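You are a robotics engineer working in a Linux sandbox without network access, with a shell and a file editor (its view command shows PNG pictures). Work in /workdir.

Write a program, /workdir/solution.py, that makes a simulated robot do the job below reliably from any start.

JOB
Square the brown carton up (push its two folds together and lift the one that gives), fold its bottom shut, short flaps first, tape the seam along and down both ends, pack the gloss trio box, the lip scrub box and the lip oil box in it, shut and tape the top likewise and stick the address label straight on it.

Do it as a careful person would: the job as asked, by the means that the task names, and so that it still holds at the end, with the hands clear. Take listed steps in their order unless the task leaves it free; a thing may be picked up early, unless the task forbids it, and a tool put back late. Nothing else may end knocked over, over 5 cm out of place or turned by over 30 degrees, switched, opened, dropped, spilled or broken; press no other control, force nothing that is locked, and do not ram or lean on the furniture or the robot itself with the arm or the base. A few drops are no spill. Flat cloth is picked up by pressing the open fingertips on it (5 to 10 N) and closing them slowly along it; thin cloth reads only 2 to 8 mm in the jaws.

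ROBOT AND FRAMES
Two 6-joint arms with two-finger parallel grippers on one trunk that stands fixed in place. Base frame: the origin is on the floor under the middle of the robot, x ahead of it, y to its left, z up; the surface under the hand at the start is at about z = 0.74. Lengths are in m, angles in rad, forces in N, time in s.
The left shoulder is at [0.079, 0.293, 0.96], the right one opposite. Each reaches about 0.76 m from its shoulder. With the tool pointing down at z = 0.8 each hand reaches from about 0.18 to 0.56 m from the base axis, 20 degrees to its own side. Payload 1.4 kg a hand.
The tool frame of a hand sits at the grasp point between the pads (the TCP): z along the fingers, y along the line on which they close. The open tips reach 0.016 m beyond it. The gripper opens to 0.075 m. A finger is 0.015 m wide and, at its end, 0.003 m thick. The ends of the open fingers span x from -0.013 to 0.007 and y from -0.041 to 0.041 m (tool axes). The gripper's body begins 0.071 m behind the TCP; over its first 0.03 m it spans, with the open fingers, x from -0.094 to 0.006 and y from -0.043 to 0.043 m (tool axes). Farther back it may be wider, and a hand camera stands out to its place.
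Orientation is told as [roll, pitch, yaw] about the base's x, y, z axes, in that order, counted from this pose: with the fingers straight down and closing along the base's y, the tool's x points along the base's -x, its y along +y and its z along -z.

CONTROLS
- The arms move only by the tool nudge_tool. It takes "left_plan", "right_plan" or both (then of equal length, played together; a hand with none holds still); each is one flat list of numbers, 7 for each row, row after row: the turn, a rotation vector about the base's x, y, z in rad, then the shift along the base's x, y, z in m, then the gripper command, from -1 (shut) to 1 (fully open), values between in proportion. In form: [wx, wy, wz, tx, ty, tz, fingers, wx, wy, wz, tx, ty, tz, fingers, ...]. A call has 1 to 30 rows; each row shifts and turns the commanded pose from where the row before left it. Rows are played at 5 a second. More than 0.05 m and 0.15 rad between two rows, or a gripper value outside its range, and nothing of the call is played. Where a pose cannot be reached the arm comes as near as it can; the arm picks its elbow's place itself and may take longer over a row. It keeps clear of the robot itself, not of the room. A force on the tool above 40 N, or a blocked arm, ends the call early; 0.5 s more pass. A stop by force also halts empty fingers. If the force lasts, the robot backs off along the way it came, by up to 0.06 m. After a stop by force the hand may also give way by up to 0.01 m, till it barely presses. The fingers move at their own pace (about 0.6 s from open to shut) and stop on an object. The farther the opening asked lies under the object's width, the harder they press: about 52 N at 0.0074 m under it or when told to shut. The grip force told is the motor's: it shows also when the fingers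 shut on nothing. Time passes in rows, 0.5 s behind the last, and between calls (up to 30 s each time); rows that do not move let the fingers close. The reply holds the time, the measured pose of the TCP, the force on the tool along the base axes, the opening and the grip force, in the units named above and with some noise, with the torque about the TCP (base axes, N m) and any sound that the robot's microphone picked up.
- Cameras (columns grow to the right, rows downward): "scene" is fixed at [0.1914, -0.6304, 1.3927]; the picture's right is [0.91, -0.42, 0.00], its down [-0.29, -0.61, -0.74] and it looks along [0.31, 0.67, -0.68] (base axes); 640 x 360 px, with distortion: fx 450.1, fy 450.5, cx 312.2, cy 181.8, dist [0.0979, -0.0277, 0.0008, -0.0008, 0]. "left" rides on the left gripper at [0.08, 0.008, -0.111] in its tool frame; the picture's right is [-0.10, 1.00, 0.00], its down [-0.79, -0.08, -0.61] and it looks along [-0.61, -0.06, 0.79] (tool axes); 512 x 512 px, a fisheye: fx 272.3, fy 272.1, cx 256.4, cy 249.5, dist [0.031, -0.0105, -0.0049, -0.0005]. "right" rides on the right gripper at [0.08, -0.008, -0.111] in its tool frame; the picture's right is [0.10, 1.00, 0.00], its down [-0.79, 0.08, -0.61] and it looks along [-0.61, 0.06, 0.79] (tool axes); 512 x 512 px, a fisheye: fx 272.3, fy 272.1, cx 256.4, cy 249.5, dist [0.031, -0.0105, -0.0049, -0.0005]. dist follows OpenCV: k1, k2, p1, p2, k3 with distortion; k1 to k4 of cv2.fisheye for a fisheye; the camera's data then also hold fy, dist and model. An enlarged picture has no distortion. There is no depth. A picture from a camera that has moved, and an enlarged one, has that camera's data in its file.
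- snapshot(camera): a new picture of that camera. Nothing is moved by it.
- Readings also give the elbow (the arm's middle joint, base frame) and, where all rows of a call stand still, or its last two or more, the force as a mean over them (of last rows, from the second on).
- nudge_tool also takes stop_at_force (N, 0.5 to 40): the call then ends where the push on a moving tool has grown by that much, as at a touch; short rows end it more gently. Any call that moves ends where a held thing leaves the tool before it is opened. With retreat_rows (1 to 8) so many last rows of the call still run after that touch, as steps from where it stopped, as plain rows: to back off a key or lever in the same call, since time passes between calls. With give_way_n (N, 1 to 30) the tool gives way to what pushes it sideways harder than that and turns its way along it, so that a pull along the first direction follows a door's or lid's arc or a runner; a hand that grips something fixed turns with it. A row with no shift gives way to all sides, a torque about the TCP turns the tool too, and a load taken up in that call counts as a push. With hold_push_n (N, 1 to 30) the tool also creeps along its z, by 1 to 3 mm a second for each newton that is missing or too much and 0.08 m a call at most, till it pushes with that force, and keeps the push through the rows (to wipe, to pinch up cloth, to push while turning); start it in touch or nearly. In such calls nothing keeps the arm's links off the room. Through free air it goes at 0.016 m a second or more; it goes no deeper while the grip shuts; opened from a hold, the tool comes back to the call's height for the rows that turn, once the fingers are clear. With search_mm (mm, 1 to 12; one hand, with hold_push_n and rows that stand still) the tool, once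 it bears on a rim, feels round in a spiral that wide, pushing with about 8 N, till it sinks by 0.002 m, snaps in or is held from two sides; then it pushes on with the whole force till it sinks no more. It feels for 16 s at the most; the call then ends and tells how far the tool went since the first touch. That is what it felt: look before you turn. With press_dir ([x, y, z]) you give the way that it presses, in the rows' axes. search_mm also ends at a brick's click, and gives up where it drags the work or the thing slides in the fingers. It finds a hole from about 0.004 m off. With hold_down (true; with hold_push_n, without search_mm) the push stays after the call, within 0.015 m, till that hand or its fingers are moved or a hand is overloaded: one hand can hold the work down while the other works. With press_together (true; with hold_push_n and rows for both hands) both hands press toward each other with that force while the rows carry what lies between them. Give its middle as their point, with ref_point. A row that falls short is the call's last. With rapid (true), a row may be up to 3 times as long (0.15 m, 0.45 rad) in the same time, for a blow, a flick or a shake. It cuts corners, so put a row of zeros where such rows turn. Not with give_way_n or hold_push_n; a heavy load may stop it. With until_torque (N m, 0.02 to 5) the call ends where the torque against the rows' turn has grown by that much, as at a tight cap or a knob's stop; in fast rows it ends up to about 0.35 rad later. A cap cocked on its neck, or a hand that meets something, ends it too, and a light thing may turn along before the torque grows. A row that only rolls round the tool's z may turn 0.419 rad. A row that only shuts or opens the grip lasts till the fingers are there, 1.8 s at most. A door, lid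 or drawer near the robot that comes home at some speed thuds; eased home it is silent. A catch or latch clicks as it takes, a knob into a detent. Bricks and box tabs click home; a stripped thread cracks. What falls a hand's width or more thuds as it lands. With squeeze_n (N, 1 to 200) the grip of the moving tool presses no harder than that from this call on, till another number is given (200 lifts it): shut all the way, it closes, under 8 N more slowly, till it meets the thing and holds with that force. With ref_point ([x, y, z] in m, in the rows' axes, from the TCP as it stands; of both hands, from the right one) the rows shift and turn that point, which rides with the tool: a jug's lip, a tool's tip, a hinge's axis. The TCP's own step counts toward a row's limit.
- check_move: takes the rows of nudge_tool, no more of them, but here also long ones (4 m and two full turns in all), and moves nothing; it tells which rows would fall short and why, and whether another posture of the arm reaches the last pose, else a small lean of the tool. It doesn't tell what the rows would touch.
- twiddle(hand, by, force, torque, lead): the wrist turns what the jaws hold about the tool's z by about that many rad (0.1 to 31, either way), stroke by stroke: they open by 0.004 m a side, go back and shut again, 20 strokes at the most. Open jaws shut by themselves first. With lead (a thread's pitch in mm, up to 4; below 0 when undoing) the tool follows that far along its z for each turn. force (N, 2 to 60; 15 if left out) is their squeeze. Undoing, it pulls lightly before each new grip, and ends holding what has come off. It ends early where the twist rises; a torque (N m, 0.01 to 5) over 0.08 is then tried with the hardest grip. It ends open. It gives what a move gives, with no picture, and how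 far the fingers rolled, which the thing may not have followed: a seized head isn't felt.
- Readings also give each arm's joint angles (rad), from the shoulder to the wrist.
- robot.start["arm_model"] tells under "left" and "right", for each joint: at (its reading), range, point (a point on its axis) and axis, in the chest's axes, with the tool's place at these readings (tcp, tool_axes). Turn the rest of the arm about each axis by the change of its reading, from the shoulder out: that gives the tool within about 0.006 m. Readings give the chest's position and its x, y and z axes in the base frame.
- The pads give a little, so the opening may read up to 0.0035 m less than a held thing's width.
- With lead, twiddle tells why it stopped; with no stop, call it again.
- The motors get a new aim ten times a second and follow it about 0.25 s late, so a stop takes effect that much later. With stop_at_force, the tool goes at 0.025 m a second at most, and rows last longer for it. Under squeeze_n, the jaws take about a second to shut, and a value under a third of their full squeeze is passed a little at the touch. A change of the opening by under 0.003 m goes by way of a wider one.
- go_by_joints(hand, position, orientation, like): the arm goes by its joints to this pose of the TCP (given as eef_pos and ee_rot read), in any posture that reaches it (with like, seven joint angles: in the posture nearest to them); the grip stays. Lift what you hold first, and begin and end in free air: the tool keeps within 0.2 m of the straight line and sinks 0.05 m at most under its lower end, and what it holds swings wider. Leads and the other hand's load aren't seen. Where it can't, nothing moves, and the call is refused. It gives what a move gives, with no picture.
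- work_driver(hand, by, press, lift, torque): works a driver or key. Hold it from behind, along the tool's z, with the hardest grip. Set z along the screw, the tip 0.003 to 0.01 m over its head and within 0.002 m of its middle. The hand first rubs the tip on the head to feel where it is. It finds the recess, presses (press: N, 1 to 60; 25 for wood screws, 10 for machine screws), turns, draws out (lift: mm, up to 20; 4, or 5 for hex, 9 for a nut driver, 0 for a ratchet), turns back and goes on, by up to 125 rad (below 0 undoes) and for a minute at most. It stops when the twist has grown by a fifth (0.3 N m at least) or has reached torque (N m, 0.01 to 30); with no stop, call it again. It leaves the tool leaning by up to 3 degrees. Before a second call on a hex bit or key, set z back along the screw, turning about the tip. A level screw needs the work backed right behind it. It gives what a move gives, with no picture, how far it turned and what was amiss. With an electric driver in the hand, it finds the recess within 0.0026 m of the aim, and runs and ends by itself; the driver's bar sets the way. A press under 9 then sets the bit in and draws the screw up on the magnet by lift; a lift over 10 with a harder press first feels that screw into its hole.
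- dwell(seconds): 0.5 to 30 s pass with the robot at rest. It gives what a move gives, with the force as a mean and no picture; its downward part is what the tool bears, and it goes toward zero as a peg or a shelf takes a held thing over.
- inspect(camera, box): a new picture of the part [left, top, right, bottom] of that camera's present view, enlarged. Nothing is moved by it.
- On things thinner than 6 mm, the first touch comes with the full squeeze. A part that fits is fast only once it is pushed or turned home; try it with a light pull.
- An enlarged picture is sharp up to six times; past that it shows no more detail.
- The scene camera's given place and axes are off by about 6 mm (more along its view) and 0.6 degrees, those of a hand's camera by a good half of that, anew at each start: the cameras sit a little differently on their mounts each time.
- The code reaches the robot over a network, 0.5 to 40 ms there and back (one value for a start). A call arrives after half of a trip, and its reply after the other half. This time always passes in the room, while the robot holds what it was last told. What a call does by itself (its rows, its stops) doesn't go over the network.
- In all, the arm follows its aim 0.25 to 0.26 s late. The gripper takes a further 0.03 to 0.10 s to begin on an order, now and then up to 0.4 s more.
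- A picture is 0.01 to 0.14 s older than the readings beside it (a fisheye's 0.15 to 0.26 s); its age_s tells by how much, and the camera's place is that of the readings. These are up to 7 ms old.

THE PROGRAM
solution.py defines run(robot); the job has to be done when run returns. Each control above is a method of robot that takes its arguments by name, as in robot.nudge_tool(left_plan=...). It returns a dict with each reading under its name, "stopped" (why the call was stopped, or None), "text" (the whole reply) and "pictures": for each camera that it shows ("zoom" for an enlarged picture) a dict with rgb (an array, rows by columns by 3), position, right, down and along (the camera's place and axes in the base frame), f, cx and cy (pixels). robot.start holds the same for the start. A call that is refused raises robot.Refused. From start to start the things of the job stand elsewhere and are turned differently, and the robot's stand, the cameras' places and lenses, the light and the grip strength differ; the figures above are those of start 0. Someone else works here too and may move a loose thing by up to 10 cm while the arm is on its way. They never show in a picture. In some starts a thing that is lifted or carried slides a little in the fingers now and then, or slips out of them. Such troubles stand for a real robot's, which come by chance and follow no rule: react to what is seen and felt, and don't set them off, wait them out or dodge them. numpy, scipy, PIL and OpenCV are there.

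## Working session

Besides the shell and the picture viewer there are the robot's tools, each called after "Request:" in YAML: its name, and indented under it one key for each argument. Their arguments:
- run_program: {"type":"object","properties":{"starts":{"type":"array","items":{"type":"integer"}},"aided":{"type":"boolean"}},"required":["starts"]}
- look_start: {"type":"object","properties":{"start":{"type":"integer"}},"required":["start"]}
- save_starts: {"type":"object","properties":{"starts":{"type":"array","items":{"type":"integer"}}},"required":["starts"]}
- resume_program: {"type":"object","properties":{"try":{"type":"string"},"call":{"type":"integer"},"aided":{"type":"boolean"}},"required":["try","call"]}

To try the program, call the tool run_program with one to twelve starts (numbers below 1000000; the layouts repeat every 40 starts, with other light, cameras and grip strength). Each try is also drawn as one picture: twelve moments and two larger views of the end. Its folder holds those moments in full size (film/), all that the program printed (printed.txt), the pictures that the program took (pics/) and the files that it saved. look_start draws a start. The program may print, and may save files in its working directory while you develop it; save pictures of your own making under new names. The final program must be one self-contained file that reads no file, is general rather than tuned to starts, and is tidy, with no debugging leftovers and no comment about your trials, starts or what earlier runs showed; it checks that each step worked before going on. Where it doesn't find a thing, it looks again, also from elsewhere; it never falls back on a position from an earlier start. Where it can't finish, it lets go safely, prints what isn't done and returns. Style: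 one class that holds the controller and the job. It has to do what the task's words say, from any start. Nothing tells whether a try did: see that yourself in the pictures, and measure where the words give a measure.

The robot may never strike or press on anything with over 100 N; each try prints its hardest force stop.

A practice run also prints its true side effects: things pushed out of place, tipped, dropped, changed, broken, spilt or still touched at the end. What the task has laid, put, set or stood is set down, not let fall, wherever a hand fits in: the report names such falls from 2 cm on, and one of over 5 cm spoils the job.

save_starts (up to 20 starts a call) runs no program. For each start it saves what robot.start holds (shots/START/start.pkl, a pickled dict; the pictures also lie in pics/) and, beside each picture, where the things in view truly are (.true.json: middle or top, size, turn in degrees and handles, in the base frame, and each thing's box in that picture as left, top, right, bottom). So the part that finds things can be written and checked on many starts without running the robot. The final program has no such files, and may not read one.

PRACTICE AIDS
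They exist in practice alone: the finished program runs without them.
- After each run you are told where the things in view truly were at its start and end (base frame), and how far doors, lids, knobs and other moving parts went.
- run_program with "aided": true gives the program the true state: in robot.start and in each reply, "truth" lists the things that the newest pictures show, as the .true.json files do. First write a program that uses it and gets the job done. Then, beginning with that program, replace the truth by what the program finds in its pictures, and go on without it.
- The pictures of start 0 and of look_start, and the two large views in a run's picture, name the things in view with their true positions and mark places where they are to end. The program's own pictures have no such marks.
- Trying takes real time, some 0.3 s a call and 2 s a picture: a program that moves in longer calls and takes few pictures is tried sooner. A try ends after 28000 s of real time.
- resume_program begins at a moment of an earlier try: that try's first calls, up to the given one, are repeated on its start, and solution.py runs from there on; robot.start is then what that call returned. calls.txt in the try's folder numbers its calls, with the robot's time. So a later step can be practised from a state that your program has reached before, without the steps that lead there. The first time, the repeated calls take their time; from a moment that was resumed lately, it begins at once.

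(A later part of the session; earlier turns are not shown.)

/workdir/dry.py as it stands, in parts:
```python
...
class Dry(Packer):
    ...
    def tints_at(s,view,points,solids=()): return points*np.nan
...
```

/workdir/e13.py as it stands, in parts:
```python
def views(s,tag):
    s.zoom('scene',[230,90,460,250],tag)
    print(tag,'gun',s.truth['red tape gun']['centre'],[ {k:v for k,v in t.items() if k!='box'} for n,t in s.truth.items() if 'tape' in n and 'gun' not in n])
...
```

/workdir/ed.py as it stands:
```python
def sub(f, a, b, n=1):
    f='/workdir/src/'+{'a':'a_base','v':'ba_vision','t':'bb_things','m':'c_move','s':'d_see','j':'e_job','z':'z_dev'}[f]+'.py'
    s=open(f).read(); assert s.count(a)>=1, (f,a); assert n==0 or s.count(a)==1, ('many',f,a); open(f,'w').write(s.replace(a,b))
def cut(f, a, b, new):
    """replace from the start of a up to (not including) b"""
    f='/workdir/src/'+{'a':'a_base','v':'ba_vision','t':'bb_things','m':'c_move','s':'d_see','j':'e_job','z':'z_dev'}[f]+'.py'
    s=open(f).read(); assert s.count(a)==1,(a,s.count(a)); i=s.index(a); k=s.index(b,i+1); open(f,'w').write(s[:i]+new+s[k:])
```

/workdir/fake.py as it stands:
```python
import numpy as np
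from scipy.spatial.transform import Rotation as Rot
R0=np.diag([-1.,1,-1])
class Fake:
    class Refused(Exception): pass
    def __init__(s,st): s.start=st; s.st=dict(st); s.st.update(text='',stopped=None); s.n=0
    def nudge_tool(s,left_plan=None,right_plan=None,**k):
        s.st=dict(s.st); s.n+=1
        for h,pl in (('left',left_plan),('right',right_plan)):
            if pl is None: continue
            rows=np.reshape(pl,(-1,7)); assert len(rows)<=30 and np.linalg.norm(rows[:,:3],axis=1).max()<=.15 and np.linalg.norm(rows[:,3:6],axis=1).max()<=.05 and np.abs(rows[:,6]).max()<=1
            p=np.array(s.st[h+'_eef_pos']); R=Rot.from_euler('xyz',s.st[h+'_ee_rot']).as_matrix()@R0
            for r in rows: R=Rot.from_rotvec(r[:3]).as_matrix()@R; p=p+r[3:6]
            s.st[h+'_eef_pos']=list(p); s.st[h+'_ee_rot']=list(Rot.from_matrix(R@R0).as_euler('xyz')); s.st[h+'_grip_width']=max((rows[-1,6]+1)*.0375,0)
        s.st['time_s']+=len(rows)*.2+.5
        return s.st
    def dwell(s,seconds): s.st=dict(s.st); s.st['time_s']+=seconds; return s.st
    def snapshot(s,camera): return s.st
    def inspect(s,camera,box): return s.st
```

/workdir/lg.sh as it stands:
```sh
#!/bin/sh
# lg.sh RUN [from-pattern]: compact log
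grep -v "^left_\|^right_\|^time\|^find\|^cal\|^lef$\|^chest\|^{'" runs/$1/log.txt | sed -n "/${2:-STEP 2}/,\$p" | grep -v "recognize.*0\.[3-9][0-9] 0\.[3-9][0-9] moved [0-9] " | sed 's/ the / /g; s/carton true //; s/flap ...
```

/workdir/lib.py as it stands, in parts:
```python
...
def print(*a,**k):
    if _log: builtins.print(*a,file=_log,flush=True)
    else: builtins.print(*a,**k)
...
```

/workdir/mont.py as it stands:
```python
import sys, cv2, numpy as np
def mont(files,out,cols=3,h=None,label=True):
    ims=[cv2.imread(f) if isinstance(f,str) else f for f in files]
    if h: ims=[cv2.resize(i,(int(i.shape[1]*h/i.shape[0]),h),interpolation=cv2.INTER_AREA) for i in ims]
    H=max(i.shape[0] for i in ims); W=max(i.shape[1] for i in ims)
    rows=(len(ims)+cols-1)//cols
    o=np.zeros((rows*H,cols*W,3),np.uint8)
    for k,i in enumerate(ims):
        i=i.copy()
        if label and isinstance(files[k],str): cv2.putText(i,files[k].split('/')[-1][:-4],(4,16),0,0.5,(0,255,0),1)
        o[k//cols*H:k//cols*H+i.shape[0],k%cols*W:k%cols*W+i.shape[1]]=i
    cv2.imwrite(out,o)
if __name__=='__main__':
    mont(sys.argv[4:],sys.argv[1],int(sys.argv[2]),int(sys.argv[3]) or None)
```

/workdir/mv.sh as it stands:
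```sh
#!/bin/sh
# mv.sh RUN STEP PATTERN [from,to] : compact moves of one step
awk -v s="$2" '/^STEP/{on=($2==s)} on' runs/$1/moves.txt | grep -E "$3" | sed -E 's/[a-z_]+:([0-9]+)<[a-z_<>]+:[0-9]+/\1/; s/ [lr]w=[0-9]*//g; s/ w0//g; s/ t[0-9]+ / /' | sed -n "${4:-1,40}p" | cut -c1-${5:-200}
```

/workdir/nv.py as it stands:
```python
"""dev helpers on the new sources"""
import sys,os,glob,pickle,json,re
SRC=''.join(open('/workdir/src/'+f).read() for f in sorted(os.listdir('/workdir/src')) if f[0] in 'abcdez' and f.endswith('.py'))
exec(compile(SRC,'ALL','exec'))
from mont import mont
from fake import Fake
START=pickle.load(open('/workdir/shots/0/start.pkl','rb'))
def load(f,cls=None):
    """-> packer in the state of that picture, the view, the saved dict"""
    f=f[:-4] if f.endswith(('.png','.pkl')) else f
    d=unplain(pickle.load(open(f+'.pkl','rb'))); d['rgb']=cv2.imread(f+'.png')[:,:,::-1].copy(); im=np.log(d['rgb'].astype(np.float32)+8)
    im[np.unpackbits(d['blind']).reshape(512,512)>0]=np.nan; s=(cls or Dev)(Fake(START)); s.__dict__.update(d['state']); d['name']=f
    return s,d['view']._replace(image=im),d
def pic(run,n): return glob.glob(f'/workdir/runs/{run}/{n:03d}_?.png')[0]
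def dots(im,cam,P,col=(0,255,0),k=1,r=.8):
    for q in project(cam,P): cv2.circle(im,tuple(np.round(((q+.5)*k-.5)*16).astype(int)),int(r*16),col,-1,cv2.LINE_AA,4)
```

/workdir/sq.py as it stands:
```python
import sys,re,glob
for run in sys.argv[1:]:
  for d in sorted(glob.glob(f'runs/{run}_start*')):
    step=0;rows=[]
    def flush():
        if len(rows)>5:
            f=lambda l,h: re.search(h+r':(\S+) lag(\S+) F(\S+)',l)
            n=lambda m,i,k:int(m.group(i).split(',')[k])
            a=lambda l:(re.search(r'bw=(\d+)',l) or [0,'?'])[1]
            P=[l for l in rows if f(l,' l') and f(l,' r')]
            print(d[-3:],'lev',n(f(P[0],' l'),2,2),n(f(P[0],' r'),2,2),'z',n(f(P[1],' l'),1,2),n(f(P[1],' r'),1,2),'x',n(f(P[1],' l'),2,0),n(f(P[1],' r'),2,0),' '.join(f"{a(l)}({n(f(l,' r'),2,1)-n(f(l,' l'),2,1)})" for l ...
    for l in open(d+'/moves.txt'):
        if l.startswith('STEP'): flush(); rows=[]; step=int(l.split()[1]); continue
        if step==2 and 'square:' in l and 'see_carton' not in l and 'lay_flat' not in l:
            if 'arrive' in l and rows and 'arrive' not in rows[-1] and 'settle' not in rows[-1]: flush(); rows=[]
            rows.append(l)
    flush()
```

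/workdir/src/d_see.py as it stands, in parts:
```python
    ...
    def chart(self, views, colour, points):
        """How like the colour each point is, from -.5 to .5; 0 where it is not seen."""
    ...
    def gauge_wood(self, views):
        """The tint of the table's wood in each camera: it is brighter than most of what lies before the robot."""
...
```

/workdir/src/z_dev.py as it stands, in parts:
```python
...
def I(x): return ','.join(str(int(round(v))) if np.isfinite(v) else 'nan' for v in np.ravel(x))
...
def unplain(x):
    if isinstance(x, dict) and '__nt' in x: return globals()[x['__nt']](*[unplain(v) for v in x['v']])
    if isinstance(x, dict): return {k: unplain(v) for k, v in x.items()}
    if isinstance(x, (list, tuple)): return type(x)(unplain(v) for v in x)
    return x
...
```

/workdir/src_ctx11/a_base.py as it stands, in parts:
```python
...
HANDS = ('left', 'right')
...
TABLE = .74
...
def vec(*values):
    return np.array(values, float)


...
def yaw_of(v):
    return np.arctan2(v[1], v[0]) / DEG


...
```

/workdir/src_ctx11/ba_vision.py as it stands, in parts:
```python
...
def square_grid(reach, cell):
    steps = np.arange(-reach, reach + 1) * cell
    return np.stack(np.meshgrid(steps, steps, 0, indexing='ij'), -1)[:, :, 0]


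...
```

```bash
cd /workdir; cp -r src src_056; grep -c "truth used" runs/056_*/log.txt | tr '\n' ' '; echo; grep -h -B1 "truth used" runs/056_*/log.txt | cut -c1-220; grep "seam\|^stopped\|SHORT\|NOT FOUND" runs/056_*/log.txt | sed 's/runs.056_start//; s/.log.txt//' | cut -c1-130; grep -h "packed" runs/056_*/log.txt | grep -E "oil -?[0-9]{1,2},-?[0-9]{1,2}," | cut -c1-100
```

```text
runs/056_start162/log.txt:1 runs/056_start164/log.txt:0 runs/056_start167/log.txt:0 runs/056_start168/log.txt:0 runs/056_start170/log.txt:1 runs/056_start171/log.txt:0 runs/056_start174/log.txt:4 runs/056_start176/log.txt:1 runs/056_start181/log.txt:0 runs/056_start183/log.txt:0 runs/056_start184/log.txt:0 runs/056_start185/log.txt:0 
  #60 carton true 470,-81,870 u95,-32,0 skew 2 flaps 96,97,90,90/0,0,1,1 | guess off -44,39,0 0,0,-14 | fit 0.48/3 err 6,-3,0 0,0,0 -1 -101,5,-40,12 tape:1916
     (truth used)
--
  #109 carton true 417,-43,792 u86,-51,0 skew -2 flaps 91,90,90,90/90,90,90,90 | guess off 1,-2,4 0,0,-1 | fit 0.50/7 err 3,1,4 0,0,0 1 4,-6,14,17 work:2057
     (truth used)
--
  #66 carton true 369,52,793 u89,-46,0 skew -2 flaps 0,0,-16,-18/92,93,90,90 | guess off 21,-52,1 0,0,-63 | fit 0.42/77 err -107,-166,1 0,0,-87 5 101,18,113,115 place_carton:1630
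     (truth used)
  #68 carton true 389,2,793 u1,-100,0 skew -2 flaps 0,0,-16,-18/92,93,90,90 | guess off 1,-2,0 0,0,-1 | fit 0.62/2 err 4,0,0 0,0,0 -0 -2,1,-1,21 place_carton:1630
     (truth used)
--
  #73 carton true 386,1,793 u1,-100,0 skew -2 flaps -1,0,-16,-18/90,90,90,90 | guess off 3,1,0 0,0,0 | fit 0.58/2 err 2,-1,0 0,0,0 -0 -2,-1,-1,22 pack:1960
     (truth used)
--
  #78 carton true 380,1,793 u1,-100,0 skew -2 flaps -1,0,-16,-18/90,90,90,90 | guess off 5,0,0 0,0,0 | fit 0.61/2 err 3,0,0 0,0,0 -0 -3,0,0,22 pack:1960
     (truth used)
--
  #47 carton true 367,90,823 u24,-97,0 skew 3 flaps 0,1,1,0/1,0,1,0 | guess off 29,-42,0 0,0,15 | fit 0.46/4 err 3,-14,0 0,0,0 8 0,-2,-2,-3 square:1531
     (truth used)
162:  #62 seam ###########################################################
162:SHORT 544 pack:1953<logged:2222<work:2057 left row 1 (row 1: the arm can't take that pose from this posture; short by 0.0 m an
162:  #103 seam ###########################################################
164:  #58 seam ###########################################################
164:  #106 seam ###########################################################
164:SHORT 732 put:1362<shift_gun:1784<put_gun_back:1803 right row 1 (row 1: the arm can't take that pose from this posture; short 
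167:  #57 seam ###########################################################
167:  #93 seam ####################################################.######
168:stopped 139 <genexpr>:1515<square:1515<logged:2222 stopped in row 2 (left hand): the arm was blocked (hand on something o
168:  #62 seam ###########################################################
168:  #104 seam ###########################################################
170:  #60 seam ###################################################.#######
170:stopped 496 fetch:1414<pack:1928<logged:2222 stopped in row 10 (left hand): the held thing left the tool; the comma
170:  #103 seam ###########################################################
170:stopped 755 logged:2222<work:2057<run:2233 stopped in row 2 (left hand): the force on the tool passed its limit a
171:stopped 330 fold_short_flaps:1762<logged:2222<work:2057 stopped in row 3 (right hand): the force on the tool passed its limit 
171:stopped 467 roll_on:2202<lay_tape:1866<tape:1914 stopped in row 5 (right hand): the arm was blocked; the commanded pose
171:stopped 468 roll_on:2202<lay_tape:1866<tape:1914 stopped in row 3 (right hand): the arm was blocked; the commanded pose
171:stopped 469 roll_on:2202<lay_tape:1867<tape:1914 stopped in row 5 (right hand): the arm was blocked; the commanded pose
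171:stopped 470 roll_on:2202<lay_tape:1867<tape:1914 stopped in row 3 (right hand): the arm was blocked; the commanded pose
171:SHORT 489 roll_on:2202<lay_tape:1878<tape:1914 right row 1 (row 1: the arm would meet the other arm; short by 0.024 m and 0.08
171:SHORT 490 roll_on:2202<lay_tape:1878<tape:1914 right row 1 (row 1: the arm would meet the other arm; short by 0.025 m and 0.08
171:SHORT 491 roll_on:2202<lay_tape:1878<tape:1914 right row 1 (row 1: the arm would meet the other arm; short by 0.029 m and 0.10
171:SHORT 492 roll_on:2202<lay_tape:1878<tape:1914 right row 1 (row 1: the arm would meet the other arm; short by 0.031 m and 0.10
171:SHORT 493 roll_on:2202<lay_tape:1878<tape:1914 right row 1 (row 1: the arm would meet the other arm; short by 0.032 m and 0.10
171:SHORT 494 roll_on:2202<lay_tape:1878<tape:1914 right row 1 (row 1: the arm would meet the other arm; short by 0.032 m and 0.10
171:SHORT 495 roll_on:2202<lay_tape:1880<tape:1914 right row 1 (row 1: the arm would meet the other arm; short by 0.024 m and 0.12
171:SHORT 496 roll_on:2202<lay_tape:1880<tape:1914 right row 1 (row 1: the arm would meet the other arm; short by 0.026 m and 0.10
171:SHORT 497 roll_on:2202<lay_tape:1880<tape:1914 right row 1 (row 1: the arm would meet the other arm; short by 0.024 m and 0.12
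171:SHORT 498 roll_on:2202<lay_tape:1880<tape:1914 right row 1 (row 1: the arm would meet the other arm; short by 0.021 m and 0.12
171:SHORT 499 roll_on:2202<lay_tape:1880<tape:1914 right row 1 (row 1: the arm would meet the other arm; short by 0.021 m and 0.12
171:SHORT 500 roll_on:2202<lay_tape:1880<tape:1914 right row 1 (row 1: the arm would meet the other arm; short by 0.02 m and 0.122
171:SHORT 501 roll_on:2202<lay_tape:1880<tape:1914 right row 1 (row 1: the arm would meet the other arm; short by 0.022 m and 0.12
171:SHORT 502 roll_on:2202<lay_tape:1880<tape:1914 right row 1 (row 1: the arm would meet the other arm; short by 0.032 m and 0.14
171:SHORT 503 roll_on:2202<lay_tape:1880<tape:1914 right row 1 (row 1: the arm would meet the other arm; short by 0.025 m and 0.12
171:SHORT 504 roll_on:2202<lay_tape:1880<tape:1914 right row 1 (row 1: the arm would meet the other arm; short by 0.029 m and 0.12
171:SHORT 505 roll_on:2202<lay_tape:1880<tape:1914 right row 1 (row 1: the arm would meet the other arm; short by 0.029 m and 0.12
171:SHORT 506 roll_on:2202<lay_tape:1880<tape:1914 right row 1 (row 1: the arm would meet the other arm; short by 0.03 m and 0.122
171:SHORT 507 roll_on:2202<lay_tape:1880<tape:1914 right row 1 (row 1: the arm would meet the other arm; short by 0.031 m and 0.12
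171:SHORT 508 roll_on:2202<lay_tape:1880<tape:1914 right row 1 (row 1: the arm would meet the other arm; short by 0.032 m and 0.12
171:SHORT 509 roll_on:2202<lay_tape:1880<tape:1914 right row 1 (row 1: the arm would meet the other arm; short by 0.034 m and 0.12
171:SHORT 510 roll_on:2202<lay_tape:1880<tape:1914 right row 1 (row 1: the arm would meet the other arm; short by 0.034 m and 0.10
171:SHORT 511 roll_on:2202<lay_tape:1880<tape:1914 right row 1 (row 1: the arm would meet the other arm; short by 0.037 m and 0.12
171:SHORT 512 roll_on:2202<lay_tape:1880<tape:1914 right row 1 (row 1: the arm would meet the other arm; short by 0.036 m and 0.10
171:SHORT 513 roll_on:2202<lay_tape:1880<tape:1914 right row 1 (row 1: the arm would meet the other arm; short by 0.043 m and 0.12
171:SHORT 514 roll_on:2202<lay_tape:1880<tape:1914 right row 1 (row 1: the arm would meet the other arm; short by 0.041 m and 0.10
171:SHORT 515 roll_on:2202<lay_tape:1880<tape:1914 right row 1 (row 1: the arm would meet the other arm; short by 0.041 m and 0.12
171:stopped 525 put:1362<withdraw:2037<work:2057 stopped in row 1 (right hand): the force on the tool passed its limit 
171:  #75 seam ...............############################################
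171:stopped 566 roll_on:2202<lay_tape:1866<tape:1914 stopped in row 5 (right hand): the arm was blocked; the commanded pose
171:stopped 573 withdraw:2037<work:2057<run:2233 stopped in row 12 (right hand): the held thing left the tool; the comm
174:  #54 seam ###########################################################
174:  #96 seam ###########################################################
181:SHORT 130 lay_flat:1458<square:1480<logged:2222 right row 7 (row 7: the arm would meet the other arm; short by 0.004 m and 0.0
181:SHORT 131 lay_flat:1458<square:1480<logged:2222 right row 1 (row 1: the arm would meet the other arm; short by 0.004 m and 0.0
181:  #58 seam ###########################################################
181:  #101 seam ###########################################################
183:stopped 316 logged:2222<work:2057<run:2233 stopped in row 29 (right hand): the arm was blocked; the commanded pos
183:  #61 seam ###########################################################
183:SHORT 690 put:1362<tape:1915<logged:2222 right row 1 (row 1: the arm can't take that pose from this posture; short by 0.0 m an
183:  #101 seam ###########################################################
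183:SHORT 719 put:1362<shift_gun:1784<put_gun_back:1803 right row 1 (row 1: the arm can't take that pose from this posture; short 
184:  #61 seam ###########################################################
184:  #97 seam ###########################################################
  #88 packed True trio -2,-23,-33 1 scrub -6,-40,0 3 oil 0,26,-30 0
  #89 packed True trio -3,-23,-33 -1 scrub 1,-31,0 0 oil 4,39,-30 0
  #78 packed True trio 5,-21,-33 -1 scrub 3,-33,0 2 oil 0,37,-30 -1
  #87 packed True trio 1,-24,-33 -0 scrub -2,-30,0 -0 oil 3,37,-30 -0
  #88 packed True trio 6,-23,-33 1 scrub -4,-35,0 1 oil 1,35,-30 2
  #81 packed True trio 4,-20,-33 -1 scrub -2,-34,0 0 oil -1,37,-30 0
  #82 packed True trio 6,-18,-33 -3 scrub -1,-33,0 0 oil 6,38,-30 0
  #84 packed True trio 6,-21,-33 0 scrub -4,-33,0 2 oil 1,32,-30 0
  #82 packed True trio 9,-22,-33 -1 scrub 1,-34,0 4 oil 6,37,-30 1
```

View /workdir/runs/056_start162/film.png

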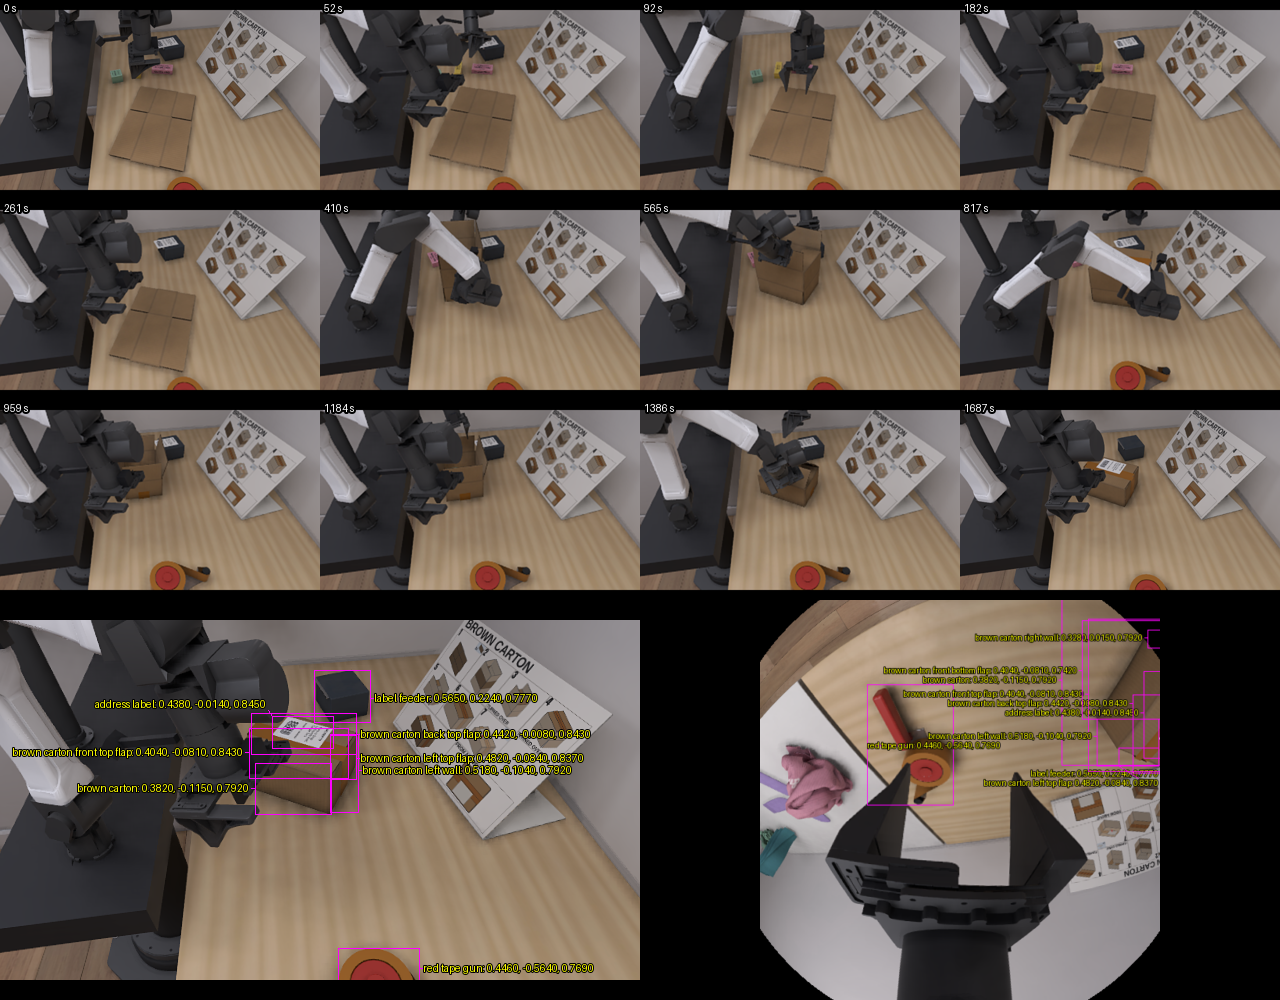

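```bash
cd /workdir; cat runs/056_start185/log.txt | grep -v "^left_\|^right_\|^time\|^chest" | cut -c1-200 | head -20; echo; ./lg.sh 056_start176 "STEP 1" 220; echo;  ./lg.sh 056_start171 "STEP 3" 220 | grep -v "SHORT\|^stopped"
```

```text
STEP 0 find the things call 0 t0 real 0
find flat carton 0.45 39,-96 92.7 at 571,-334 -16
TROUBLE the left camera cannot be brought near enough ['survey:1427', 'gauge:1067', 'view_ways:999']
TROUBLE the left arm finds no free way ['survey:1423', 'overview:1149', 'glance:989', 'go:926', 'route:915']
TROUBLE the left arm finds no free way ['survey:1423', 'overview:1149', 'glance:989', 'go:926', 'route:915']
END call 56 t123 real 198

S1 84 t162
  #31 recognize lip oil box 0.52 0.67 moved 18 err 5,3 -0.7 at 693,378 -158 locate:1178
S2 109 t210
  #39 463,15,823 u-13,-99,0 skew -4 0,1,0,0/0,0,0,0 | guess off -7,-54,0 0,0,7 | fit 0.49/8 err -1,2,1 0,0,0 -0 2,2,-1,0 square:1531
S3 159 t317
  #43 413,12,818 u47,-88,0 skew -22 0,0,1,0/1,0,0,0 | guess off 17,-22,52 22,-88,-22 | fit 0.52/54 err 6,-1,0 0,0,0 0 1,1,-1,0 roll:1582
TROUBLE carton does not stand up ['stand_up:1590']
  #45 413,12,818 u47,-88,0 skew -22 0,0,1,0/1,0,0,0 | guess off 6,-1,0 0,0,0 | fit 0.48/6 err 2,0,0 0,0,0 -0 0,0,7,-1 work:2057
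  #47 367,90,823 u24,-97,0 skew 3 0,1,1,0/1,0,1,0 | guess off 29,-42,0 0,0,15 | fit 0.46/4 err 3,-14,0 0,0,0 8 0,-2,-2,-3 square:1531
     (truth used)
TROUBLE left arm cannot reach a place on its way ['stand_up:1588', 'roll:1580', 'move:812']
TROUBLE hands find no way to turn carton ['stand_up:1588', 'roll:1574']
END call 266 t789

S3 184 t366
  #44 415,-14,871 u37,-93,0 skew 23 0,0,0,0/0,0,0,0 | guess off -25,4,-1 0,0,-22 | fit 0.56/3 err 1,-2,-1 0,0,0 -1 0,-2,-2,0 roll:1582
S4 201 t412
  #46 377,3,871 u0,-100,0 skew 14 0,0,0,1/0,0,1,0 | guess off 13,-13,-1 0,0,0 | fit 0.54/1 err 1,2,-1 0,0,1 -0 -1,1,-3,1 place_carton:1630
  #48 334,14,871 u26,-97,0 skew 12 33,0,-7,-1/0,0,-1,1 | guess off 44,-8,-1 0,0,-14 | fit 0.56/2 err 5,-1,-1 0,0,0 0 -1,-1,-5,1 fold_short_flaps:1757
  #50 417,-35,871 u85,-53,0 skew 12 33,0,-10,-1/0,0,0,1 | guess off 3,-5,-1 0,0,0 | fit 0.56/1 err 6,-1,-1 0,0,-1 -1 0,1,-1,-1 place_carton:1630
  #52 423,-38,871 u70,-71,0 skew -2 33,0,-13,-17/0,0,0,1 | guess off -1,1,-1 0,0,12 | fit 0.47/25 err 6,-2,-1 0,0,1 1 1,0,3,6 spread_long_flaps:1723
TROUBLE a short flap does not go down ['fold_short_flaps:1760']
  #54 423,-37,871 u70,-71,0 skew -2 33,0,-13,-17/0,0,0,1 | guess off 6,-2,-1 0,0,1 | fit 0.55/6 err 3,-1,-1 0,0,-1 -1 -1,2,-3,0 work:2057
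  #56 385,-16,871 u0,-100,0 skew 5 33,0,-13,-17/0,0,0,1 | guess off 5,6,-1 0,0,0 | fit 0.55/1 err 2,-1,-1 0,0,0 -0 -1,-1,-3,-1 place_carton:1630
STOP sink_short_flaps:1742<fold_short_flaps:1762 727.9 stopped in row 3 (right hand): force on tool passed its limit at 41 N (the readings are from after stop); commanded pose is now measured one
TROUBLE a move was stopped (stopped in row 3 (right hand): force on tool passed its limit at 41 N (the readings are from after stop); commanded pose is now measured one) ['fold_short_flaps:1762', 'sink_short_flaps:1742',
  #58 389,-15,871 u21,-98,0 skew 8 53,44,-15,-17/-1,1,7,-5 | guess off -1,-1,-1 0,0,-12 | fit 0.53/6 err 3,-1,-1 0,0,0 -1 1,1,-1,-1 work:2057
  #60 382,-9,871 u0,-100,0 skew 8 53,44,-15,-17/-1,1,7,-4 | guess off 8,-1,-1 0,0,0 | fit 0.55/1 err 5,1,-1 0,0,0 -0 1,0,-3,0 place_carton:1630
  #62 382,-13,871 u-10,-100,0 skew 2 96,97,-15,-17/-1,1,6,-3 | guess off 4,4,-1 0,0,6 | fit 0.55/1 err 2,0,-1 0,0,0 0 3,2,-4,0 fold_short_flaps:1763
S5 378 t841
  #64 419,-39,871 u85,-53,0 skew 2 92,94,-15,-16/-1,1,6,-4 | guess off 1,-1,-1 0,0,0 | fit 0.52/1 err 4,1,-1 0,0,0 0 0,1,-7,-1 place_carton:1630
  #66 442,-27,870 u76,-65,0 skew 2 91,94,45,52/-1,1,6,0 | guess off -19,-11,0 0,0,9 | fit 0.62/1 err 2,-1,0 0,0,0 -0 1,2,0,0 fold_long_flaps:1776
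S6 423 t941
  #67 recognize tape gun 0.57 0.47 moved 14 err 2,0 -0.6 at 472,-558 -10 locate:1178
  #69 recognize tape gun 0.68 0.47 moved 22 err 3,2 0.5 at 437,-518 39 locate:1178
TROUBLE tape gun is held up ['tape:1914', 'lay_tape:1880', 'roll_on:2202', 'roll_on:1853']
STOP set_down:1358<put:1362 1119.8 stopped in row 1 (right hand): force on tool passed its limit at 40 N (the readings are from after stop); commanded pose is now measured one
  #73 443,-21,870 u78,-63,0 skew 2 91,94,90,90/-1,1,8,-2 | guess off 1,-7,0 0,0,-2 | fit 0.51/7 err 3,2,0 0,0,0 -0 8,9,12,6 work:2057
  #75 seam ...............############################################
  #76 recognize tape gun 0.52 0.47 moved 27 err 3,-1 -0.6 at 435,-495 39 locate:1178
STOP roll_on:1849<roll_on:2202 1204.9 stopped in row 5 (right hand): arm was blocked; commanded pose is now measured one
TROUBLE a move was stopped (stopped in row 5 (right hand): arm was blocked; commanded pose is now measured one) ['tape:1914', 'lay_tape:1866', 'roll_on:2202', 'roll_on:1849', 'move:816', 'play:2196', 'play:785']
STOP put:1361<withdraw:2037 1226.3 stopped in row 12 (right hand): held thing left tool; commanded pose is now measured one
END call 577 t1235
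```

```bash
cd /workdir; ./mv.sh 056_start171 4 "fold_pair|spread|sink" 1,60 230 | sed -E 's/ q[-0-9,]+//g; s/ off[0-9\/]+//g' | head -60; python3 mont.py v/m.png 4 300 runs/056_start185/00[1-8]_?.png
```

```text
218 947 l:377,157,909 lag0,0,-1 F-6,-1,-2 bw=104
219 947 r:372,-147,986 lag1,2,3 F4,3,1 bw=104
220 1679 r:372,-147,986 lag1,1,2 F3,1,0 l:379,157,909 lag-1,0,-2 F-5,-1,-1 bw=104
221 1682 r:373,-122,990 lag0,1,-1 F-3,-2,-1 l:379,133,908 lag-1,-1,-1 F-3,2,0 bw=104
222 1687 r:372,-103,988 lag3,-2,1 F-4,-7,-1 l:381,130,909 lag-4,3,-2 F-4,5,0 rbf=13 bw=104
223 1687 r:376,-85,982 lag2,6,0 F-4,-8,3 l:381,130,907 lag-4,2,0 F4,3,1 rbf=30 bbf=-6 bw=104
224 1687 r:382,-72,975 lag-5,8,-5 F-2,-8,11 l:379,133,908 lag-2,-1,0 F6,2,0 rbf=43 bbf=-11 bw=105
225 1687 r:386,-62,968 lag-10,7,-9 F-2,-10,14 l:379,135,907 lag-1,-3,0 F6,5,-1 rbf=52 bbf=-15 bw=104
226 1687 r:387,-56,962 lag-12,6,-12 F-2,-12,17 l:379,136,907 lag-1,-4,1 F3,5,1 rbf=60 bbf=-21 bw=104
227 1687 r:390,-51,957 lag-15,3,-15 F-4,-13,19 l:380,139,905 lag-2,-7,2 F0,5,3 rbf=64 bbf=-24 bw=103
228 1687 r:393,-48,954 lag-19,1,-18 F-4,-13,19 l:380,141,903 lag-3,-9,4 F-2,6,2 rbf=65 bbf=-24 bw=103
229 1687 r:389,-40,952 lag-14,-8,-17 F0,-10,17 l:379,146,902 lag-2,-15,6 F-1,7,3 rbf=71 bbf=-20 bw=98
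230 1687 r:385,-39,952 lag-10,-8,-17 F2,-9,15 l:376,147,901 lag2,-16,7 F-1,7,4 rbf=73 bbf=-19 bw=97
232 1698 r:378,-145,990 lag-5,-1,-1 F5,2,0 l:375,157,906 lag3,1,2 F2,-2,-1 rbf=42 bw=93 bbf=-10
233 1679 l:380,157,992 lag-3,1,0 F0,-1,-2 r:373,-148,906 lag-1,2,-1 F0,0,3 rbf=42 bbf=-10 bw=93
234 1682 l:379,133,992 lag-2,0,-1 F-4,2,-1 r:371,-122,905 lag1,2,0 F-4,-3,0 rbf=42 bbf=-10 bw=93
235 1687 l:377,112,990 lag1,5,0 F-4,6,-1 r:373,-117,908 lag0,-4,-3 F-4,-6,0 lbf=9 rbf=42 bbf=-11 bw=105
236 1687 l:375,95,972 lag3,-5,8 F-1,5,3 r:373,-117,908 lag-1,-4,-4 F-1,-3,2 rbf=34 bbf=-16 bw=118
237 1687 l:380,70,970 lag-3,-2,-7 F0,5,7 r:372,-118,906 lag1,-3,-1 F1,0,2 rbf=28 bw=131 bbf=-19
238 1687 l:382,59,966 lag-7,1,-17 F-2,7,12 r:372,-119,905 lag1,-2,-1 F-1,0,1 rbf=26 bw=137 bbf=-19
239 1687 l:383,52,961 lag-9,6,-19 F-1,5,14 r:372,-119,905 lag1,-2,-1 F-1,-2,0 rbf=26 bw=140 bbf=-20
240 1687 l:382,51,958 lag-8,7,-21 F0,7,17 r:372,-119,905 lag1,-2,0 F-4,-2,-1 rbf=26 lbf=4 bw=141 bbf=-20
241 1687 l:382,50,958 lag-8,7,-22 F-2,7,19 r:372,-120,905 lag1,-1,0 F-4,-3,-2 rbf=26 lbf=4 bw=141 bbf=-20
242 1687 l:381,48,958 lag-7,10,-22 F0,7,17 r:372,-120,905 lag0,-1,0 F-3,-2,0 rbf=26 lbf=4 bw=142 bbf=-21 btf=-4
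243 1687 l:381,47,957 lag-7,10,-22 F0,6,17 r:372,-120,905 lag1,-1,0 F-2,-2,-1 rbf=26 lbf=4 bw=142 bbf=-21 btf=-4
245 1698 l:377,158,992 lag0,-1,0 F4,-1,0 r:374,-147,905 lag-1,1,0 F4,2,-1 bbf=-18 rbf=32 bw=102
266 947 l:445,14,1043 lag-1,0,0 F-5,3,-4 bbf=-10 rbf=33 bw=102
267 947 r:383,-74,1042 lag1,0,1 F0,0,2 bbf=-10 rbf=33 bw=102
268 1718 l:478,63,986 lag1,-2,5 F-7,-4,2 r:348,-126,980 lag5,1,7 F5,8,3 fbf=-34 bbf=-26 bw=88 rbf=33
270 1721 l:444,14,1042 lag-1,0,1 F-5,4,-4 r:384,-73,1042 lag0,-1,1 F-3,-5,-5 fbf=-17 bbf=-13 rbf=33 bw=88
302 947 l:387,136,908 lag0,-1,0 F1,1,2 rbf=33 fbf=-17 bbf=-13 bw=95
303 947 r:386,-170,987 lag2,0,2 F6,0,1 rbf=33 bbf=-13 fbf=-17 bw=95
304 1679 r:387,-171,987 lag1,1,2 F5,0,1 l:387,136,907 lag0,-1,0 F0,1,2 rbf=33 bbf=-13 fbf=-17 bw=95
305 1682 r:387,-144,988 lag1,-1,1 F6,-1,2 l:387,111,908 lag1,-1,-1 F-3,2,1 rbf=33 bbf=-13 fbf=-17 bw=95
306 1687 r:380,-120,986 lag8,-10,2 F5,-1,1 l:387,98,915 lag1,13,-8 F-6,2,0 rbf=33 bbf=-13 fbf=-17 bw=95
307 1687 r:384,-100,978 lag4,-2,1 F0,-2,4 l:388,99,915 lag0,13,-8 F-3,1,1 rbf=48 bbf=-13 fbf=-17 bw=96
308 1687 r:384,-83,958 lag2,3,3 F0,-3,4 l:389,102,914 lag-1,9,-7 F0,0,1 rbf=68 bbf=-13 fbf=-17 bw=97
309 1687 r:387,-72,942 lag-4,3,-7 F-1,-6,8 l:388,108,907 lag0,3,1 F2,0,0 rbf=83 fbf=-17 bbf=-13 bw=93
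310 1687 r:383,-69,933 lag-1,0,1 F0,-3,4 l:382,110,905 lag6,1,2 F-2,-1,-2 rbf=92 fbf=-17 bbf=-13 bw=92
312 1698 r:388,-170,990 lag0,0,-1 F0,1,3 l:387,136,907 lag1,0,1 F5,-2,-1 rbf=53 fbf=-17 bbf=-13 bw=92
313 1679 l:387,136,990 lag0,-1,1 F-1,-1,-3 r:387,-171,906 lag1,1,-1 F-1,1,2 rbf=53 fbf=-17 bw=92 bbf=-13
314 1682 l:387,111,990 lag1,-1,1 F-6,2,-1 r:388,-144,906 lag0,-1,-1 F4,-1,0 rbf=53 bw=92 fbf=-17 bbf=-13
315 1687 l:385,91,987 lag3,4,4 F-5,6,-1 r:387,-141,906 lag1,-4,-1 F4,-5,0 lbf=10 rbf=53 bbf=-13 bw=102 fbf=-17
316 1687 l:386,74,977 lag2,-6,3 F0,4,5 r:387,-142,906 lag1,-3,-1 F3,-3,-1 lbf=28 rbf=53 bbf=-16 bw=104 fbf=-17
317 1687 l:387,57,961 lag0,-8,5 F0,5,4 r:387,-143,907 lag1,-2,-2 F6,-2,0 lbf=50 rbf=53 bbf=-16 fbf=-17 bw=104
318 1687 l:387,46,951 lag-3,-9,-5 F-1,6,10 r:389,-147,906 lag-1,2,-1 F2,-2,0 lbf=62 rbf=53 bbf=-15 bw=103 fbf=-22
319 1687 l:388,38,946 lag-5,-4,-11 F-1,10,11 r:391,-152,900 lag-3,8,5 F1,-4,-1 lbf=68 rbf=52 bbf=-13 bw=102 fbf=-25
321 1698 l:392,134,992 lag-4,1,-1 F6,-1,2 r:388,-170,904 lag0,-1,1 F-4,2,-2 rbf=52 lbf=38 bw=101 bbf=-13 fbf=-17
322 947 l:388,97,992 lag0,0,1 F-5,2,-3 lbf=38 rbf=52 bbf=-13 bw=101 fbf=-17
323 947 r:349,-126,996 lag2,-2,-1 F-4,-2,-3 rbf=52 lbf=38 fbf=-17 bbf=-13 bw=101
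324 1742 l:388,65,975 lag0,-2,0 F0,1,1 r:349,-96,975 lag3,1,1 F-1,-1,1 lbf=38 rbf=52 fbf=-17 bbf=-13 bw=101
325 1742 l:387,50,962 lag0,-1,3 F-1,2,4 r:348,-89,966 lag4,7,-2 F-2,-5,5 lbf=53 rbf=61 fbf=-17 bbf=-16 bw=101
326 1742 l:388,44,952 lag-2,-6,0 F1,4,9 r:349,-85,959 lag4,12,-7 F1,-6,13 lbf=64 rbf=67 fbf=-19 bbf=-23 bw=101
327 1742 l:391,43,947 lag-6,-9,-10 F2,5,14 r:352,-81,953 lag2,15,-16 F4,-7,23 lbf=69 rbf=72 fbf=-25 bbf=-30 bw=101
328 1742 l:405,45,940 lag-20,-11,-19 F-1,7,19 r:363,-78,945 lag-7,11,-24 F2,-8,26 lbf=73 rbf=74 fbf=-29 bbf=-31 bw=100 btf=14
329 1742 l:409,49,930 lag-24,-10,-24 F-1,7,24 r:366,-76,939 lag-10,4,-33 F4,-9,36 lbf=75 rbf=76 fbf=-29 bbf=-31 bw=98 btf=19
358 947 l:347,103,986 lag5,1,7 F-2,0,1 lbf=44 rbf=53 fbf=-17 bbf=-15 bw=98 ftf=-4
359 947 r:379,-114,987 lag3,-3,8 F1,-1,1 rbf=53 lbf=44 fbf=-17 bbf=-15 bw=98 ftf=-4
362 1742 l:352,73,976 lag0,-1,-2 F1,1,2 r:383,-89,977 lag1,4,-1 F-4,-3,-2 rbf=53 lbf=44 fbf=-17 bbf=-15 bw=98 ftf=-4
363 1742 l:350,61,962 lag1,-3,3 F0,2,4 r:386,-75,967 lag0,2,-2 F0,-1,3 rbf=60 lbf=59 fbf=-17 bbf=-15 bw=98 ftf=-4
```

View /workdir/v/m.png

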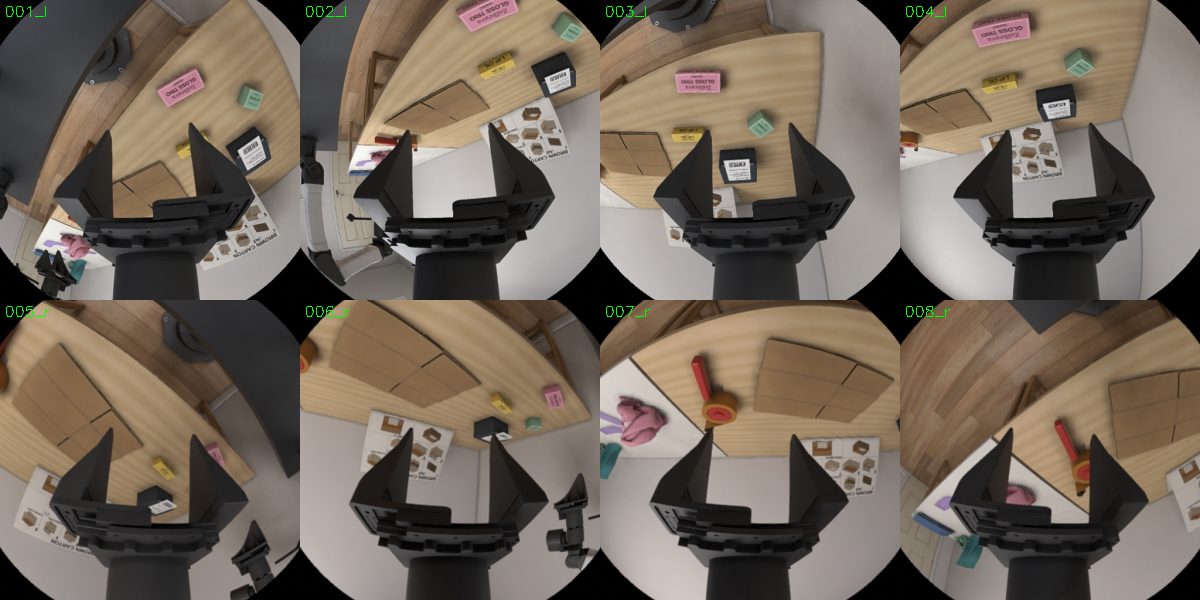

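```bash
cd /workdir; for d in runs/056_start*; do echo -n "${d##*start} "; awk '/^STEP/{s=$2} /carton true/ && s>=2 && s<=4 {match($0,/skew -?[0-9]+/); k=substr($0,RSTART+5,RLENGTH-5); w=$NF; sub(/:.*/,"",w); printf "%s:%s ", substr(w,1,5), k}' $d/log.txt; echo; done; python3 sq.py 056; cat > t40.py <<'EOF'
from nv import *
d=unplain(pickle.load(open('runs/056_start185/009_l.pkl','rb')))['state']
print(d['table_top'].c,yaw_of(d['table_top'].R[:,0]),d['wood'])
for k,b in d['room'].items(): print(k,I(b.c*1e3),I(yaw_of(b.R[:,0])))
R=unplain(pickle.load(open('v/rooms.pkl','rb'))[25]); print(R['table_top'].c,yaw_of(R['table_top'].R[:,0]))
for k,b in R['room'].items(): print(k,I(b.c*1e3),I(yaw_of(b.R[:,0])))
EOF
ls runs/056_start185/*.png | wc -l; python3 t40.py
```

```text
162 squar:-5 roll:1 fold_:2 
164 squar:-6 roll:-1 fold_:2 
167 squar:-10 roll:-2 fold_:0 
168 squar:-88 work:-88 squar:-7 roll:-0 fold_:0 
170 work:-88 squar:-8 roll:4 fold_:2 
171 squar:1 roll:23 place:14 fold_:12 place:12 sprea:-2 work:-2 place:5 work:8 place:8 fold_:2 
174 squar:-7 roll:1 fold_:2 
176 squar:-4 roll:-22 work:-22 squar:3 
181 squar:-7 roll:1 fold_:1 
183 squar:-9 roll:6 place:6 fold_:2 
184 squar:-3 roll:2 place:6 fold_:2 
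185 
162 lev 1 -1 z 755 754 x 8 4 178(-11) 178(-5) 131(-11) 99(-14) 79(-17) 69(-24) ['49', '95']
164 lev 4 -2 z 751 755 x 7 4 178(-11) 178(-7) 129(-16) 96(-23) 77(-23) 69(-26) ['50', '96']
167 lev 2 -3 z 755 759 x 9 4 178(-10) 155(-15) 131(-14) 99(-17) 80(-20) 71(-26) ['45', '100']
168 lev 8 0 z 747 754 x 8 1 178(-8) 178(-2) 178(-109) 178(-65) 178(-50) 178(-53) 178(2) 178(-8) 178(-1) 132(-6) 101(-6) 82(-8) 73(-18) ['45', '97']
170 lev 6 -2 z 750 755 x 6 5 178(-8) 178(-3) 178(-5) 178(2) 178(6) 178(-7) 178(-2) 132(-8) 101(-8) 80(-15) 71(-24) ['45', '98']
171 lev 5 -1 z 751 755 x 7 2 178(-14) 178(-8) 131(-13) 100(-15) 81(-16) 70(-21) ['46', '89']
174 lev 4 -4 z 751 760 x 7 2 178(-12) 172(-7) 132(-11) 102(-10) 82(-15) 72(-25) ['45', '97']
176 lev 1 -1 z 755 755 x 8 4 178(-8) 178(-2) 127(-17) 98(-14) 77(-18) 68(-22) ['48', '94']
181 lev 0 -1 z 756 755 x 7 4 178(-9) 178(-3) 130(-12) 98(-15) 79(-17) 70(-26) ['45', '97']
183 lev 5 -3 z 751 756 x 5 -1 178(-10) 178(-6) 132(-10) 98(-17) 79(-20) 70(-26) ['45', '99']
184 lev 3 -2 z 753 755 x 8 1 178(-6) 178(-2) 130(-11) 99(-13) 79(-16) 69(-22) ['48', '93']
11
[ 0.7458 -0.3725  0.74  ] 46.0 {'left': array([5.029 , 0.1328, 0.2297]), 'right': array([4.8642, 0.1632, 0.2578])}
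table 600,0,640 0
trunk -25,0,860 0
mast -100,0,1300 0
unseen 600,0,740 0
side wall 379,399,740 46
rear wall 1135,30,740 46
clutter 1393,-998,740 46
leaflet 1034,-116,861 -65
flat carton 571,-334,747 -16Traceback (most recent call last):
  File "/workdir/t40.py", line 5, in <module>
    R=unplain(pickle.load(open('v/rooms.pkl','rb'))[25]); print(R['table_top'].c,yaw_of(R['table_top'].R[:,0]))
              ~~~~~~~~~~~~~~~~~~~~~~~~~~~~~~~~~~~~~^^^^
KeyError: 25
```

```bash
cd /workdir; cat > t41.py <<'EOF'
from nv import *
ims=[]
for run in sys.argv[1:]:
    L=[load(pic(run,n),Packer) for n in range(1,9)]; s=L[-1][0]; views=[x[1] for x in L]; s.wood={h:np.zeros(3) for h in HANDS}; s.gauge_wood(views); print(s.wood)
    pts=square_grid(100,.009)+vec(.55,-.15,TABLE)
    for vs in (views[:4],views[4:],views):
        ch=s.chart(vs,'wood',pts); ims.append(cv2.resize(np.clip((ch[::-1,::-1]+.5)*255,0,255).astype(np.uint8),(400,400)))
    for h in HANDS:
        found=np.vstack([s.tints_at(view, square_grid(30, .01) * (.7, 1.2, 0) + (.45, -.12, TABLE)).reshape(-1, 3) for view in views if view.hand == h]); found=found[np.isfinite(found[:,0])]
        print(h,np.percentile(found,(10,30,50,60,70,80,90),axis=0).T.round(2))
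cv2.imwrite('v/m.png',np.vstack([np.hstack(ims[i:i+3]) for i in range(0,len(ims),3)]))
EOF
python3 t41.py 056_start185 056_start184
```

```text
{'left': array([5.029 , 0.1328, 0.2297]), 'right': array([4.8642, 0.1632, 0.2578])}
left [[-0.55 -0.26 -0.07 -0.03 -0.01  0.02  0.04]
 [-0.01  0.    0.01  0.02  0.06  0.07  0.09]
 [-0.03 -0.01  0.01  0.01  0.02  0.05  0.07]]
right [[-0.48 -0.22 -0.15 -0.07 -0.01  0.04  0.11]
 [-0.01  0.    0.02  0.06  0.06  0.07  0.08]
 [-0.03 -0.    0.02  0.04  0.05  0.06  0.07]]
{'left': array([5.0731, 0.1763, 0.2411]), 'right': array([4.9172, 0.227 , 0.2704])}
left [[-0.45 -0.26 -0.08 -0.04 -0.01  0.03  0.09]
 [-0.01 -0.    0.01  0.01  0.05  0.07  0.08]
 [-0.06 -0.01  0.01  0.02  0.03  0.06  0.08]]
right [[-0.35 -0.19 -0.14 -0.07 -0.02  0.04  0.08]
 [-0.01 -0.    0.02  0.05  0.06  0.07  0.07]
 [-0.03 -0.01  0.01  0.03  0.05  0.06  0.07]]
```

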